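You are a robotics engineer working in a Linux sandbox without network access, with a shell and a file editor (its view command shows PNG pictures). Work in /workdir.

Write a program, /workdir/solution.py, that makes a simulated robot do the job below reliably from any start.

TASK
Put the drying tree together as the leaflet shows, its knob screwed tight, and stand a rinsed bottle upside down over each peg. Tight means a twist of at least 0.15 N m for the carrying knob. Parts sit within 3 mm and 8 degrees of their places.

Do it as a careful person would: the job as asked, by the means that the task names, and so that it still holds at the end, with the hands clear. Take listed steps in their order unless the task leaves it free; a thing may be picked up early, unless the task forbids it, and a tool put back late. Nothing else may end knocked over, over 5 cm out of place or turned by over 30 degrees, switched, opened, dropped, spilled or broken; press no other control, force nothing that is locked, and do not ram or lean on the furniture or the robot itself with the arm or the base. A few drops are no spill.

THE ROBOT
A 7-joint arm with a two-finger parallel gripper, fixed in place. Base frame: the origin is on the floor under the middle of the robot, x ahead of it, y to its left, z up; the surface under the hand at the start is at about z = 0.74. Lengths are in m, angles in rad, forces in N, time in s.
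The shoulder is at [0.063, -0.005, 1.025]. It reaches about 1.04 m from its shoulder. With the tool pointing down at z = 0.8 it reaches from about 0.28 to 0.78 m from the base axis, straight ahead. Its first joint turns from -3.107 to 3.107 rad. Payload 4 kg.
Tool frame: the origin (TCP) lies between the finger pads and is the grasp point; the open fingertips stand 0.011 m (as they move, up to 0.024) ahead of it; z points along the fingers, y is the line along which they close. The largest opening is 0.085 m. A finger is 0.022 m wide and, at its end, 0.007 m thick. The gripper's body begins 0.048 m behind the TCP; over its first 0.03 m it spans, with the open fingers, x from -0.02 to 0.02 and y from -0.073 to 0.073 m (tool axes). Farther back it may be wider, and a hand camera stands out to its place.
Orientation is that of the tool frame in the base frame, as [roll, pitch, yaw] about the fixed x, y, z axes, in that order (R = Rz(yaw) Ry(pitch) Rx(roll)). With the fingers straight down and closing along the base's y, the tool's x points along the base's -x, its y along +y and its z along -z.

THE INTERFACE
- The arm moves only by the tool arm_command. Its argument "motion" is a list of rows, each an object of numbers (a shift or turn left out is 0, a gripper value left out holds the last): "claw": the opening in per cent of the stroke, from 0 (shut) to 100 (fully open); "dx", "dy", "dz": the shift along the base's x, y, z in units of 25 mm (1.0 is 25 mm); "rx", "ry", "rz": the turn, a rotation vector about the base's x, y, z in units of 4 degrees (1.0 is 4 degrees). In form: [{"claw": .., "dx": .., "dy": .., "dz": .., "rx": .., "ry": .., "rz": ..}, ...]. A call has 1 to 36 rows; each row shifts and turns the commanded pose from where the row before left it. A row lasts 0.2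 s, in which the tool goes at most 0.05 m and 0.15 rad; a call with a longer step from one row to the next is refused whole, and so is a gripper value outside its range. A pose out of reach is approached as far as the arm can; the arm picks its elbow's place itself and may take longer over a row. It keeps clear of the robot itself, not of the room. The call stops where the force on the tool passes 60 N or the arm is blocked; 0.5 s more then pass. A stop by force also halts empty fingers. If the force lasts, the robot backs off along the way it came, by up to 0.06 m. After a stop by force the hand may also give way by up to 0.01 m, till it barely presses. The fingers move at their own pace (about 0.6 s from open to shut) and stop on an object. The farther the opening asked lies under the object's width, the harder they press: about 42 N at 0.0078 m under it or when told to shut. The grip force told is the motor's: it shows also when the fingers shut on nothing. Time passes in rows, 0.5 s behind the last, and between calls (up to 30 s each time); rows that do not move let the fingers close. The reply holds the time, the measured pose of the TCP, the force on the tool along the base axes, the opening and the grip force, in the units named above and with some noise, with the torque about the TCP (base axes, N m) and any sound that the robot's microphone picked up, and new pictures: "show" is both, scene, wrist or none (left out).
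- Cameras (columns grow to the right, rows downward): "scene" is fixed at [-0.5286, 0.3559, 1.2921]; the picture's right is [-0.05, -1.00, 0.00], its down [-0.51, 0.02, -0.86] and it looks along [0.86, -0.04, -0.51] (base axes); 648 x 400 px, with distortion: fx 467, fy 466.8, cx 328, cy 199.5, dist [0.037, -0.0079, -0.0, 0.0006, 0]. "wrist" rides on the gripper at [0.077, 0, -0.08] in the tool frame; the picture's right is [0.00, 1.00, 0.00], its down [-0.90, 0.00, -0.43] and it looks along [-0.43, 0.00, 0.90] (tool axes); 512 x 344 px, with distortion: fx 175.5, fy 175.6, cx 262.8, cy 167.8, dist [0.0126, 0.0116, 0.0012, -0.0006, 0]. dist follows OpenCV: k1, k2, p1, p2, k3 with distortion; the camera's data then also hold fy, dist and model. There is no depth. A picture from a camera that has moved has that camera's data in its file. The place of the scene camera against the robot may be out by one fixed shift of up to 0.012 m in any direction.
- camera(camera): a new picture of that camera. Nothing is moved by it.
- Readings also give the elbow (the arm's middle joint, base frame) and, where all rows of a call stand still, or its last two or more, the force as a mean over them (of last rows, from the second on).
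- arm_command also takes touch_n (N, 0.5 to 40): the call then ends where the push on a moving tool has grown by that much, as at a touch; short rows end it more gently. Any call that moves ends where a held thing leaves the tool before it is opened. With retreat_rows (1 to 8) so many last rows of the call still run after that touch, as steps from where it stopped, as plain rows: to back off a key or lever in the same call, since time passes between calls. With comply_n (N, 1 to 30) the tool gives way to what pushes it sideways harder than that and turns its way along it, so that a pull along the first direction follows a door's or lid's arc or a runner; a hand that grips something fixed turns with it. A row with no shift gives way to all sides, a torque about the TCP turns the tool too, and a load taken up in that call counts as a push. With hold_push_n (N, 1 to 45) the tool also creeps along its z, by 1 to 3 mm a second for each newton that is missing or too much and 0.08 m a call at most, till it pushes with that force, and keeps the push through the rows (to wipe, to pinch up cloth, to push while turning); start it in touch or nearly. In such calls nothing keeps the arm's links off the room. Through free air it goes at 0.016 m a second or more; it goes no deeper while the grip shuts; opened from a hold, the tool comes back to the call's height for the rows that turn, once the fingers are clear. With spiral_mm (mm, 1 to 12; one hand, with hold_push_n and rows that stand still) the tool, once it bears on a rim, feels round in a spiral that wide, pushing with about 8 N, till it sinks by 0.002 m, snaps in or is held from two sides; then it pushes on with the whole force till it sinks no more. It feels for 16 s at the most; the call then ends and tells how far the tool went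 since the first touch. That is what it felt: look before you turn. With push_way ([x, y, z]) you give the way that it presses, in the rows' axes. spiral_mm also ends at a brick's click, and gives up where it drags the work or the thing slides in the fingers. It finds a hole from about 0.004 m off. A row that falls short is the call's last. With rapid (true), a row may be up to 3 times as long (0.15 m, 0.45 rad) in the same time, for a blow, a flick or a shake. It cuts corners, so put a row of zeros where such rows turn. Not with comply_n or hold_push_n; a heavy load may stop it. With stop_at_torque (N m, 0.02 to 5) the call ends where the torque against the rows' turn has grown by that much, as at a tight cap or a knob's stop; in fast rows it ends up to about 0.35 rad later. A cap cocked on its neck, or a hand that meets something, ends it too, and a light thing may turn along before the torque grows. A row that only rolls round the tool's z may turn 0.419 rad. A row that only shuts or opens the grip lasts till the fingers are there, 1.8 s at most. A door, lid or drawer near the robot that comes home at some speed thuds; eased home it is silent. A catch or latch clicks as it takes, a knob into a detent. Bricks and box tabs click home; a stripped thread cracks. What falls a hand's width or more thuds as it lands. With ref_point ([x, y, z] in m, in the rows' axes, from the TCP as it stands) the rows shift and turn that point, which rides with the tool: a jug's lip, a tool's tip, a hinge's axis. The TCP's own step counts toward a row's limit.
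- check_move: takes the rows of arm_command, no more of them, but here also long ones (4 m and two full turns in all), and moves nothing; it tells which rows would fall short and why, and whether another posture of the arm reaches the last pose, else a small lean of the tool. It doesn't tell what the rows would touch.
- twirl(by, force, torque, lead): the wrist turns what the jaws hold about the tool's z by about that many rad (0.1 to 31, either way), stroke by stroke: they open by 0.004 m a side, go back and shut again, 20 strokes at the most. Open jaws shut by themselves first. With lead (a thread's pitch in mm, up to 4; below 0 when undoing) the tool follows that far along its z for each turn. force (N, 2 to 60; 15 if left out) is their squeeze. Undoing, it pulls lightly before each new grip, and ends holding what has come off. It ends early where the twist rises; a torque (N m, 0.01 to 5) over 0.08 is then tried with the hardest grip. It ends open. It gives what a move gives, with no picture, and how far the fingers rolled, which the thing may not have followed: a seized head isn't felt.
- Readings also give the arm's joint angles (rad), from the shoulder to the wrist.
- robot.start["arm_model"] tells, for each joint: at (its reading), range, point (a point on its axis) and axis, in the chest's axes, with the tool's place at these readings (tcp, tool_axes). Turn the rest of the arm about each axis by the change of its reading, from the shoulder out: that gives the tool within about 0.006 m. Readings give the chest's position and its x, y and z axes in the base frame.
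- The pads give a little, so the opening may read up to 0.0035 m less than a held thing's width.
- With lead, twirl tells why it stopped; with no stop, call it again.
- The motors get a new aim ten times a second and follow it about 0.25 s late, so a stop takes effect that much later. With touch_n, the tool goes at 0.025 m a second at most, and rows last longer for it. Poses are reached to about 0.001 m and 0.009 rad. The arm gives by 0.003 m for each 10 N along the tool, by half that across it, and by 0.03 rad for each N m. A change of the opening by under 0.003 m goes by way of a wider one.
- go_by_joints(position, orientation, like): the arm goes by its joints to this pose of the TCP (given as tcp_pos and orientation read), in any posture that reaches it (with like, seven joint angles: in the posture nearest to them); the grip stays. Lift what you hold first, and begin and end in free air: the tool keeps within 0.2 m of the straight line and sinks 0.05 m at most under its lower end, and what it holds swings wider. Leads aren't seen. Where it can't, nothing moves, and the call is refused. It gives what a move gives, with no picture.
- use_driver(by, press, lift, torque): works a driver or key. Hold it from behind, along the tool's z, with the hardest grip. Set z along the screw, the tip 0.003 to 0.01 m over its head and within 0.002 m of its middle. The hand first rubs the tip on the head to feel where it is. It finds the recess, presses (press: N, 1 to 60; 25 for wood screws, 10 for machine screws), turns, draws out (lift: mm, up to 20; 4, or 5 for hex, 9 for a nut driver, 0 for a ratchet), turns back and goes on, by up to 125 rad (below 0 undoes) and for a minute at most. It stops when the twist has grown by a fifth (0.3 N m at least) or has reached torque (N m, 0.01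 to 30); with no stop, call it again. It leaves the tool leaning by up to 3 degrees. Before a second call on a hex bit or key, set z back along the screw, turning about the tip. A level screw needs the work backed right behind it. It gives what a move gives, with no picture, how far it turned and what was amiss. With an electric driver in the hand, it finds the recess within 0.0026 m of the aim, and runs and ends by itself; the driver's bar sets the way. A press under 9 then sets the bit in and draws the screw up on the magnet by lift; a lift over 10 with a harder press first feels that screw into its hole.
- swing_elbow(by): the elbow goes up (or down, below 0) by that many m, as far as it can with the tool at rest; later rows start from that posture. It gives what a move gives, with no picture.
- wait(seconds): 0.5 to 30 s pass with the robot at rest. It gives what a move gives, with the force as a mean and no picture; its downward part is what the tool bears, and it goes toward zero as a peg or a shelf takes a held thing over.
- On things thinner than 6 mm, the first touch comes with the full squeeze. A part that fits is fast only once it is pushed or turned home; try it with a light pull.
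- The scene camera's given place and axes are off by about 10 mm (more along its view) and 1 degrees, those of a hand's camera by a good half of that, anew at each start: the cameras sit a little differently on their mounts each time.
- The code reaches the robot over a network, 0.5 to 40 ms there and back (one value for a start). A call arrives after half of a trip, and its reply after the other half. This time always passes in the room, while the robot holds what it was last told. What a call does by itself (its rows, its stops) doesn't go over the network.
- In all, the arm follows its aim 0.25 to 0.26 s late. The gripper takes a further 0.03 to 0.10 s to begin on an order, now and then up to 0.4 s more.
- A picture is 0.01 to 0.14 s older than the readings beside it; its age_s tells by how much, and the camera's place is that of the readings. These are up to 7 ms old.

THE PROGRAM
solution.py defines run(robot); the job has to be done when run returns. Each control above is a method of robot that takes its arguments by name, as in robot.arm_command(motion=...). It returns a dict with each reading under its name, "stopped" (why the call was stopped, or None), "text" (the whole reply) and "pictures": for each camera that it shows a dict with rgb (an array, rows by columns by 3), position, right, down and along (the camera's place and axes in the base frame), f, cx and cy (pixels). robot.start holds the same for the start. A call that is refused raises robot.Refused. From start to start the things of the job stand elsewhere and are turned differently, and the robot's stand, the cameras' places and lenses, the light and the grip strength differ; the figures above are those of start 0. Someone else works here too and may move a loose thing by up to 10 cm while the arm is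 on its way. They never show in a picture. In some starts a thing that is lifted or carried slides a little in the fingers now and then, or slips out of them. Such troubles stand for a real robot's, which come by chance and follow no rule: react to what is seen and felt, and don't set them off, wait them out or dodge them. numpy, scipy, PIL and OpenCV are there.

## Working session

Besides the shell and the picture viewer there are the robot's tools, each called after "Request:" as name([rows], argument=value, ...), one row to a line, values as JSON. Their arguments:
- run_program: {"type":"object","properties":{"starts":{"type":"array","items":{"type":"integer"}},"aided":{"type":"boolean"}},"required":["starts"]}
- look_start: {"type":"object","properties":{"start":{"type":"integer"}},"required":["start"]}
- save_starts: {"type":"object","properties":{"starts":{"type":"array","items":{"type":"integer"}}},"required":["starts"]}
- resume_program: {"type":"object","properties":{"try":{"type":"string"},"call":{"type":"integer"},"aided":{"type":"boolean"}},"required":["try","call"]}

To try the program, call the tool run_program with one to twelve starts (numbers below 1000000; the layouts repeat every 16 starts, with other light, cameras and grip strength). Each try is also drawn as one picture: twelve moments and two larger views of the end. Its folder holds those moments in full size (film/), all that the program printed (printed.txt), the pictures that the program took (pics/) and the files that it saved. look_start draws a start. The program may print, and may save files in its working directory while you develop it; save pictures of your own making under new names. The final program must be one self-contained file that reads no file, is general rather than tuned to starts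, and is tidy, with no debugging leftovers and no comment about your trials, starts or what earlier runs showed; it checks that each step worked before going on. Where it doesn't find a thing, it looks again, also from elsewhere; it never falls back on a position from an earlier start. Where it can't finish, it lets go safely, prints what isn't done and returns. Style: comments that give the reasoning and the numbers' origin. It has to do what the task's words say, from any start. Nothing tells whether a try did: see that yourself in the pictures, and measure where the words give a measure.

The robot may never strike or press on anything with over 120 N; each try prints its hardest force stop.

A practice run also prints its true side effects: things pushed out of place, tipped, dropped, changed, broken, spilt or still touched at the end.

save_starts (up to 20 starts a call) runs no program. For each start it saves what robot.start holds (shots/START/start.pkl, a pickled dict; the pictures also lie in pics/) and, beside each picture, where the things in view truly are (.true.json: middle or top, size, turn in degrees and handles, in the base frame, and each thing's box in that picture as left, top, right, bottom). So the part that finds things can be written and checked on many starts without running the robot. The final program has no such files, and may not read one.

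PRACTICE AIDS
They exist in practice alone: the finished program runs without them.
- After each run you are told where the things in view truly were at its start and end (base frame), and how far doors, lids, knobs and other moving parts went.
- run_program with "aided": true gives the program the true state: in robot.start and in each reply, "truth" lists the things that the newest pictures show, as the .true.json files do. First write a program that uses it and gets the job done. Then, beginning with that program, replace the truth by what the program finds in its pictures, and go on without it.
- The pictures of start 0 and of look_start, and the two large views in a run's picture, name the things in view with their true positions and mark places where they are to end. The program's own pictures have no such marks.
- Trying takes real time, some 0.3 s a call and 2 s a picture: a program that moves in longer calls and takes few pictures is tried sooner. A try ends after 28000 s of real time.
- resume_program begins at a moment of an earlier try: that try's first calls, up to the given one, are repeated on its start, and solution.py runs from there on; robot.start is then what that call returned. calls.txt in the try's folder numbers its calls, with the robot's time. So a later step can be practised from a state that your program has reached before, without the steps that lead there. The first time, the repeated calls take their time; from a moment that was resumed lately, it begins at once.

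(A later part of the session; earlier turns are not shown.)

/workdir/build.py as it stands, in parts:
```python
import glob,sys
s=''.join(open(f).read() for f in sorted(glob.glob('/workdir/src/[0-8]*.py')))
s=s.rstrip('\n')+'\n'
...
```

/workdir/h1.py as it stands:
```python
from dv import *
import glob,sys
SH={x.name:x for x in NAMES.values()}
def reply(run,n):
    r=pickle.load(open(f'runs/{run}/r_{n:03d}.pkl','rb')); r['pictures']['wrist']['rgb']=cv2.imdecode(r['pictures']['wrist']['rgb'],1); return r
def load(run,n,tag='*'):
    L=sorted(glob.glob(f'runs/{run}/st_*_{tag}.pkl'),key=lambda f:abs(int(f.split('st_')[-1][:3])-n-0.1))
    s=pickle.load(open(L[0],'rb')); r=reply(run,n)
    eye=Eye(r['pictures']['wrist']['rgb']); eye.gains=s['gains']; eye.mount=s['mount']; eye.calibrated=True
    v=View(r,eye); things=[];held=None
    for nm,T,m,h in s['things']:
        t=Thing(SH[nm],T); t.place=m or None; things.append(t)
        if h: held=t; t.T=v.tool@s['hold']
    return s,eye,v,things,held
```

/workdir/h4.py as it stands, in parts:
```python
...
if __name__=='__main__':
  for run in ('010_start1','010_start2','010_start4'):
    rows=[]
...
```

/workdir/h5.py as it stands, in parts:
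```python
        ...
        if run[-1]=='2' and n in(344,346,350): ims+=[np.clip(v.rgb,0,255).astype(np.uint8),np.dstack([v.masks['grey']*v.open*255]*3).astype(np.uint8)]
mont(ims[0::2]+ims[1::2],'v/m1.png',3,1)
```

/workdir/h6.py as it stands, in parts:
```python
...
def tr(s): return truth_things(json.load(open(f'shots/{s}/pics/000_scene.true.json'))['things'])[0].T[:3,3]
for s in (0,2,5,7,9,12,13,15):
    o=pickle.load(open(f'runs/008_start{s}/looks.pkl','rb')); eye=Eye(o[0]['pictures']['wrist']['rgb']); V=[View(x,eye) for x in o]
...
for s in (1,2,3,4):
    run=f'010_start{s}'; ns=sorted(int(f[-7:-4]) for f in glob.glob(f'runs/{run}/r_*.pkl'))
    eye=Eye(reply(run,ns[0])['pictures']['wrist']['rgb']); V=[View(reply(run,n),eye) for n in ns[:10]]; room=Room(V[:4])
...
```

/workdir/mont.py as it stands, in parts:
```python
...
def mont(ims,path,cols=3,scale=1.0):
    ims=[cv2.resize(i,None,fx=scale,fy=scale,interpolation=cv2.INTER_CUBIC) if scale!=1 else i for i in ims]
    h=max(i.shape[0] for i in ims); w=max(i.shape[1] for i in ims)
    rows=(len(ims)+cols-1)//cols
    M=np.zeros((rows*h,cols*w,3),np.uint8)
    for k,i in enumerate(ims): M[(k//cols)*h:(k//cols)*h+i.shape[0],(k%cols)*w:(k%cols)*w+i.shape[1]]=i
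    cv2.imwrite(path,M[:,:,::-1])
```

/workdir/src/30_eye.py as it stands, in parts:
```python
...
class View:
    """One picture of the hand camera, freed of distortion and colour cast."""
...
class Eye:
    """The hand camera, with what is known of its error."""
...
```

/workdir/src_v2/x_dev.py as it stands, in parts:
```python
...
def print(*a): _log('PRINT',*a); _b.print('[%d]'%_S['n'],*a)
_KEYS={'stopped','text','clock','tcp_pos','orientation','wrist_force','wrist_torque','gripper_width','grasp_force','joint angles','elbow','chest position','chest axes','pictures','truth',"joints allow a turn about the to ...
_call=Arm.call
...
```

```bash
cd /workdir && grep -n "caught" -B14 runs/010_start4/log.txt | cut -c1-210 | head -60; python3 - <<'E'
import sys; sys.path.insert(0,'/workdir')
from h1 import *
run='010_start4'; ns=sorted(int(f[-7:-4]) for f in glob.glob(f'runs/{run}/r_*.pkl'))
F=np.array([reply(run,n)['mean force'] for n in ns]); print(len(F)); print(F[:14].T); print(F[60:100].T)
E
```

```text
314-  HELD bottle [ 1.2 -0.1 -0.6] lean 5.5/178 143/0.99 change [-0.5  0.3  5.8 -0.  -5.4  0.2] SLID
315-  TREE drip d [-0.9 -0.3 -0.1] lean 0.0/0 yaw 0.4 55/1.00 large  [-1.8 -0.4 -0.2] lean 0.6/0 yaw -0.1 6/1.00 small  [-1.5  0.4 -0.8] lean 0.5/0 yaw 0.4 161/0.90
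316-  231 617s arm_c   touch d [  1.5   1.9 -23.7] res [-0.   0.6 -0.4  0.3  0.3  0.2] z185.2 F [0.3, -0.1, 0.4] w38.1 
317-  232 618s arm_c  pic  d [0.1 0.  0.2] z185.4 F [0.5, -0.5, -0.2] w38.1 
318-  HELD bottle [ 1.2 -0.3 -0.9] lean 0.6/176 112/1.00 change [ 0.2  0.1 -0.1 -0.   0.2  0.1] 
319-  TREE drip d [-1.   0.8 -0.2] lean 0.0/0 yaw 0.4 74/1.00 large  [-1.2  0.1 -0.1] lean 0.2/0 yaw 0.3 166/0.95 small  [-1.4  0.2 -0.9] lean 0.8/0 yaw -0.2 130/0.85
320-  233 619s arm_c   touch d [  0.   -1.3 -15.8] res [-0.3 -0.4 -0.4 -0.2 -0.1 -0.3] z169.6 F [0.1, -0.3, -0.3] w38.1 
321-  234 620s arm_c   touch d [ 0.6  0.4 -6.5] res [ 0.3 -0.   0.1 -0.2 -0.2  0.3] z163.1 F [0.0, 0.7, 0.6] w38.1 
322-  235 622s arm_c   touch d [  1.3   0.  -10.1] res [ 1.6 -0.   3.  -0.1 -0.2 -0. ] z153.0 F [2.0, -1.3, 0.5] w38.1 stopped in row 3: the force on the tool changed by as much as was asked; the commanded pose
323-  236 622s arm_c claw0   d [-0.4  0.4 -0.5] z152.5 F [3.2, -1.0, 1.1] w38.1 
324-  237 623s arm_c  pic  d [ 0.  -0.1 -0.2] z152.3 F [2.9, -1.2, 0.9] w38.1 
325-  HELD bottle [ 1.1 -0.4 -0.5] lean 0.6/177 100/0.96 change [-0.2 -0.2 -0.2  0.  -0.  -0. ] 
326-  TREE drip d [-0.2  0.3 -0.2] lean 0.0/0 yaw 0.4 105/0.86 large  [ 0.  -0.5 -0.3] lean 0.1/0 yaw 0.2 199/0.88 small  [-0.7 -0.3 -0.1] lean 0.9/0 yaw 0.5 66/0.82
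327-  238 625s arm_c    d [-1.4 -0.6 56.2] res [-1.4 -0.6 -0.1  0.3  0.6 -0. ] z208.5 F [0.0, -0.1, -0.6] w38.1 
328:PRINT Trouble: the bottle caught 32 mm over its seat
--
332-  HELD bottle [ 0.9 -0.7 -1.2] lean 0.0/176 123/0.99 change [ 0.   0.2  0.1 -0.   0.   0. ] 
333-  TREE drip d [-1.   0.3 -0.2] lean 0.0/0 yaw 0.4 59/1.00 large  [-0.8 -0.5 -0.4] lean 0.1/0 yaw 0.3 61/0.98 small  [-1.5  0.3 -0.5] lean 1.0/0 yaw 0.3 140/0.91
334-  241 628s arm_c   touch d [ -0.1  -0.6 -24.5] res [ 0.6 -0.3  0.6 -0.   0.   0.1] z186.3 F [-0.2, 0.2, 0.6] w38.1 
335-  242 629s arm_c  pic  d [ 0.1 -0.1 -0.2] z186.1 F [-0.6, -0.2, -0.3] w38.1 
336-  HELD bottle [ 0.9 -0.2 -1.2] lean 0.1/176 112/0.98 change [ 0.3  0.2  0.   0.   0.  -0. ] 
337-  TREE drip d [-1.4  1.  -0.2] lean 0.0/0 yaw 0.4 81/1.00 large  [-0.8 -0.1 -0.5] lean 0.0/0 yaw 0.1 158/0.99 small  [-1.6  0.5 -0.7] lean 1.3/0 yaw -0.0 141/0.91
338-  243 630s arm_c   touch d [ -1.1   1.2 -16.5] res [-0.4  0.3 -0.2  0.4 -0.1  0.1] z169.6 F [0.0, 0.6, -0.5] w38.1 
339-  244 631s arm_c   touch d [ 1.2 -0.1 -6.6] res [ 0.8  0.2  0.2 -0.1  0.  -0.3] z163.0 F [0.2, -0.2, -0.8] w38.1 
340-  245 633s arm_c   touch d [ -0.1  -0.2 -13.3] res [ 0.7  0.  -0.1 -0.2 -0.5  0.1] z149.7 F [1.9, 0.6, -0.4] w38.1 stopped in row 3: the force on the tool changed by as much as was asked; the commanded pose
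341-  246 634s arm_c claw0   d [-0.2  0.3  0.2] z149.9 F [3.9, -1.0, 0.4] w38.1 
342-  247 634s arm_c  pic  d [0. 0. 0.] z149.9 F [2.8, -1.5, 0.3] w38.1 
343-  HELD bottle [ 1.1 -0.5 -1.2] lean 0.7/177 90/0.97 change [-0.1 -0.3  0.   0.   0.  -0. ] 
344-  TREE drip d [-0.2  0.2 -0.3] lean 0.0/0 yaw 0.4 109/0.84 large  [ 0.6 -0.9 -0.8] lean 0.1/0 yaw 0.1 198/0.88 small  [-0.6 -0.5 -0.1] lean 1.4/0 yaw 0.2 64/0.84
345-  248 636s arm_c    d [-2.  -0.7 61.3] res [-2.  -0.7  0.4  0.2  0.6  0.2] z211.2 F [0.2, -0.7, 0.4] w38.1 
346:PRINT Trouble: the bottle caught 30 mm over its seat
--
351-  TREE drip d [-0.4  0.2 -0.3] lean 0.0/0 yaw 0.4 58/1.00 large  [ 0.4 -0.7 -1. ] lean 0.1/0 yaw 0.2 54/1.00 small  [-0.7  0.3 -0.3] lean 1.4/0 yaw 0.3 140/0.94
352-  251 640s arm_c   touch d [ -1.    0.  -26.8] res [-0.1  0.2 -0.9  0.   0.3  0. ] z184.3 F [-0.7, 0.8, -0.1] w38.1 
353-  252 640s arm_c  pic  d [ 0.1 -0.1  0.4] z184.7 F [-0.2, 0.8, -1.0] w38.1 
354-  HELD bottle [ 1.  -1.  -1.4] lean 0.3/176 108/1.00 change [ 0.1 -0.2  0.   0.  -0.  -0.1] 
355-  TREE drip d [-0.6  0.3 -0.3] lean 0.0/0 yaw 0.4 79/1.00 large  [ 0.4 -0.9 -0.9] lean 0.1/0 yaw 0.0 163/0.99 small  [-0.8  0.1 -0.3] lean 1.7/0 yaw -0.2 138/0.91
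356-  253 642s arm_c   touch d [  1.2  -0.1 -15.6] res [ 1.  -0.2 -0.1  0.2 -0.2  0. ] z169.1 F [0.7, -1.3, 0.1] w38.1 
357-  254 643s arm_c   touch d [-1.9  0.3 -7.2] res [-0.9  0.1 -0.3  0.2 -0.1  0. ] z161.9 F [-0.1, -0.2, 0.3] w38.1 
358-  255 644s arm_c   touch d [  1.4  -0.4 -12.1] res [ 0.5 -0.3  0.6 -0.2 -0.2  0.1] z149.8 F [0.8, -0.4, -0.1] w38.1 
359-  256 645s arm_c   touch d [  0.6   0.6 -14.5] res [ 1.1  0.3 12.1 -0.2 -0.1  0. ] z135.3 F [0.3, 0.2, 0.4] w38.1 stopped in row 5: the force on the tool changed by as much as was asked; the commanded pose 
360-  257 646s arm_c claw0   d [ 0.1 -0.1  0.1] z135.4 F [2.0, 0.2, 0.0] w38.1 
361-  258 647s arm_c  pic  d [0. 0. 0.] z135.4 F [2.2, -0.6, -0.2] w38.1 
362-  HELD bottle [ 1.7 -0.7 -0.9] lean 0.2/176 106/0.94 change [ 0.3 -0.1  0.   0.   0.1 -0.1] 
363-  TREE drip d [-0.1  0.6 -0.4] lean 0.0/0 yaw 0.4 124/0.68 large  [ 0.5 -0.5 -0.9] lean 0.6/0 yaw 0.1 204/0.93 small  [-0.7 -0.  -0. ] lean 1.9/0 yaw 0.8 51/0.53
364-  259 649s arm_c    d [-1.   0.2 76.1] res [-1.   0.2  0.5  0.1  0.4 -0.4] z211.5 F [-0.1, -0.3, 0.5] w38.1 
365:PRINT Trouble: the bottle caught 16 mm over its seat
62
[[ 0.21  0.23 -0.29 -0.01 -0.04 -0.1  -0.11 -0.07  0.08  0.12  0.3   0.19 -0.18  0.28]
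 [-0.03 -0.18 -0.04 -0.38 -0.1  -0.21  0.03 -0.29 -0.17  0.18 -0.13  0.22 -0.08  0.35]
 [-0.14  0.01  0.04  0.15  0.1  -0.22 -0.42 -0.16  0.32 -0.3   0.08 -0.13 -0.27 -0.51]]
[[ 0.25  2.36]
 [ 0.04 -0.02]
 [ 0.15 -0.68]]
```

```bash
cd /workdir && sed -i 's/for s in (0,2,5,7,9,12,13,15):/for s in (9,13,15):/' h6.py && python3 h6.py
```

```text
9 [(2, 0.97), (638, 0.49), (277, 0.38)]
13 [(7, 0.79), (647, 0.38), (259, 0.35)]
15 [(9, 0.93), (311, 0.43), (281, 0.38)]
010_start1 [(3, 0.96), (321, 0.39), (280, 0.36)]
    2 [(8, 0.79), (317, 0.4), (274, 0.37)]
    5 [(8, 0.96), (307, 0.4), (266, 0.37)]
    7 [(16, 0.81), (286, 0.39), (314, 0.38)]
    9 [(11, 0.56), (307, 0.38)]
    11 [(12, 0.96), (290, 0.33), (293, 0.32)]
    13 [(9, 0.96)]
    15 [(11, 0.96), (257, 0.33)]
    17 [(6, 0.98)]
    19 [(13, 0.7), (279, 0.48), (275, 0.32)]
    21 [(11, 0.76), (281, 0.54), (629, 0.4)]
010_start2 [(3, 0.94), (630, 0.41), (296, 0.4)]
    2 [(3, 0.97), (292, 0.43), (269, 0.4)]
    5 [(6, 0.88), (296, 0.46), (336, 0.38)]
    7 [(9, 0.76), (300, 0.41), (319, 0.38)]
    9 [(3, 0.91), (626, 0.46), (296, 0.42)]
    11 [(3, 0.93), (266, 0.32), (291, 0.31)]
    13 [(3, 0.91)]
    15 [(8, 0.94), (264, 0.31)]
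    17 [(8, 0.93), (293, 0.33)]
    19 [(8, 0.72), (284, 0.43), (341, 0.42)]
    22 [(8, 0.76), (278, 0.5), (637, 0.38)]
    339 []
    344 [(351, 0.42), (286, 0.39), (376, 0.3)]
    346 [(24, 0.32)]
    350 [(14, 0.47)]
    352 [(292, 0.49), (312, 0.38), (123, 0.33)]
    354 [(15, 0.45)]
    358 [(383, 0.32)]
    360 [(9, 0.61), (276, 0.4), (351, 0.3)]
010_start3 [(3, 0.62), (303, 0.39), (275, 0.38)]
    2 [(2, 0.65)]
    5 [(2, 0.6), (265, 0.36)]
    7 [(3, 0.64), (298, 0.43), (303, 0.4)]
    9 [(8, 0.68), (301, 0.39), (287, 0.35)]
    11 [(4, 0.81), (326, 0.36), (286, 0.32)]
    13 [(3, 0.89), (270, 0.32)]
    15 [(7, 0.85), (268, 0.32)]
    17 [(2, 0.75), (336, 0.34)]
    19 [(10, 0.5), (275, 0.41), (338, 0.33)]
    21 [(262, 0.4)]
010_start4 [(11, 0.74), (653, 0.39), (305, 0.38)]
    2 [(12, 0.65), (301, 0.38), (649, 0.35)]
    5 [(12, 0.73), (294, 0.37), (649, 0.35)]
    7 [(8, 0.59), (277, 0.38), (301, 0.37)]
    9 [(644, 0.34)]
    11 [(8, 0.85), (345, 0.38), (280, 0.37)]
    13 [(1, 0.84), (251, 0.32)]
    15 [(5, 0.84), (288, 0.33)]
    17 [(8, 0.82), (286, 0.34)]
    19 [(5, 0.66), (273, 0.43), (276, 0.33)]
    21 [(1, 0.66), (274, 0.55), (634, 0.36)]
```

```bash
cd /workdir && cat > h7.py <<'E'
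from h1 import *
ims=[];ms=[]
for run,n in (('010_start3',2),('010_start3',13),('010_start4',5),('010_start2',350)):
    r=reply(run,n); eye=Eye(reply(run,2)['pictures']['wrist']['rgb']); v=View(r,eye); print(eye.gains)
    ims.append(np.clip(v.rgb,0,255).astype(np.uint8)); ms.append(np.dstack([v.masks['wood']*v.open*255]*3).astype(np.uint8))
mont(ims+ms,'v/m1.png',4,0.9)
E
python3 h7.py
```

```text
[0.96 1.01 1.03]
[0.96 1.01 1.03]
[0.97 0.99 1.03]
[0.97 1.   1.03]
```

View /workdir/v/m1.png

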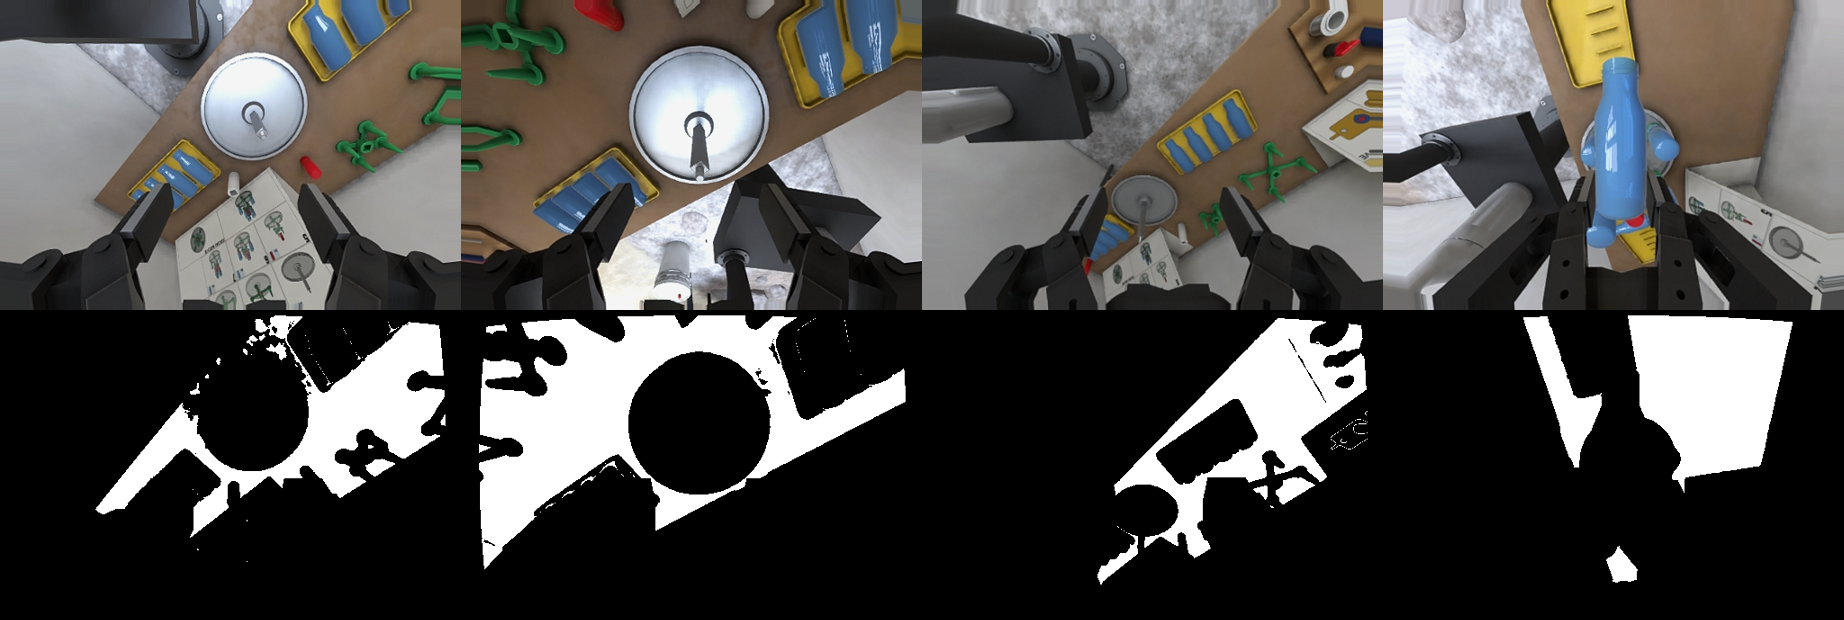

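```bash
cd /workdir && cat > h8.py <<'E'
from h1 import *
r=reply('010_start3',2); eye=Eye(r['pictures']['wrist']['rgb']); v=View(r,eye)
for x,y in ((270,40),(290,25),(250,50),(225,80),(350,130),(200,170)):
    p=v.rgb[y-2:y+3,x-2:x+3].mean((0,1))+4; print((x,y),p,'r/g %.2f g/b %.2f r/b %.2f'%(p[0]/p[1],p[1]/p[2],p[0]/p[2]))
ims=[]
for s in range(16):
    st=pickle.load(open(f'shots/{s}/start.pkl','rb')); eye=Eye(st['pictures']['wrist']['rgb']); v=View(st,eye)
    r,g,b=np.moveaxis(np.maximum(cv2.GaussianBlur(v.rgb,(0,0),.7),0)+4,2,0)
    m=(r>1.08*g)&(r<1.6*g)&(r>1.17*b)&(g>1.02*b)&(g<1.7*b)&(r>45)
    im=np.clip(v.rgb,0,255).astype(np.uint8).copy(); im[v.masks['wood']]=(255,255,0); im[m&~v.masks['wood']]=(255,0,255); ims.append(im)
mont(ims,'v/m1.png',4,0.8)
E
python3 h8.py
```

```text
(270, 40) [152.65 137.14 127.34] r/g 1.11 g/b 1.08 r/b 1.20
(290, 25) [147.38 130.51 116.79] r/g 1.13 g/b 1.12 r/b 1.26
(250, 50) [158.89 145.48 138.86] r/g 1.09 g/b 1.05 r/b 1.14
(225, 80) [146.78 132.36 125.73] r/g 1.11 g/b 1.05 r/b 1.17
(350, 130) [124.22 106.09  89.96] r/g 1.17 g/b 1.18 r/b 1.38
(200, 170) [ 81.   117.28 160.47] r/g 0.69 g/b 0.73 r/b 0.50
```

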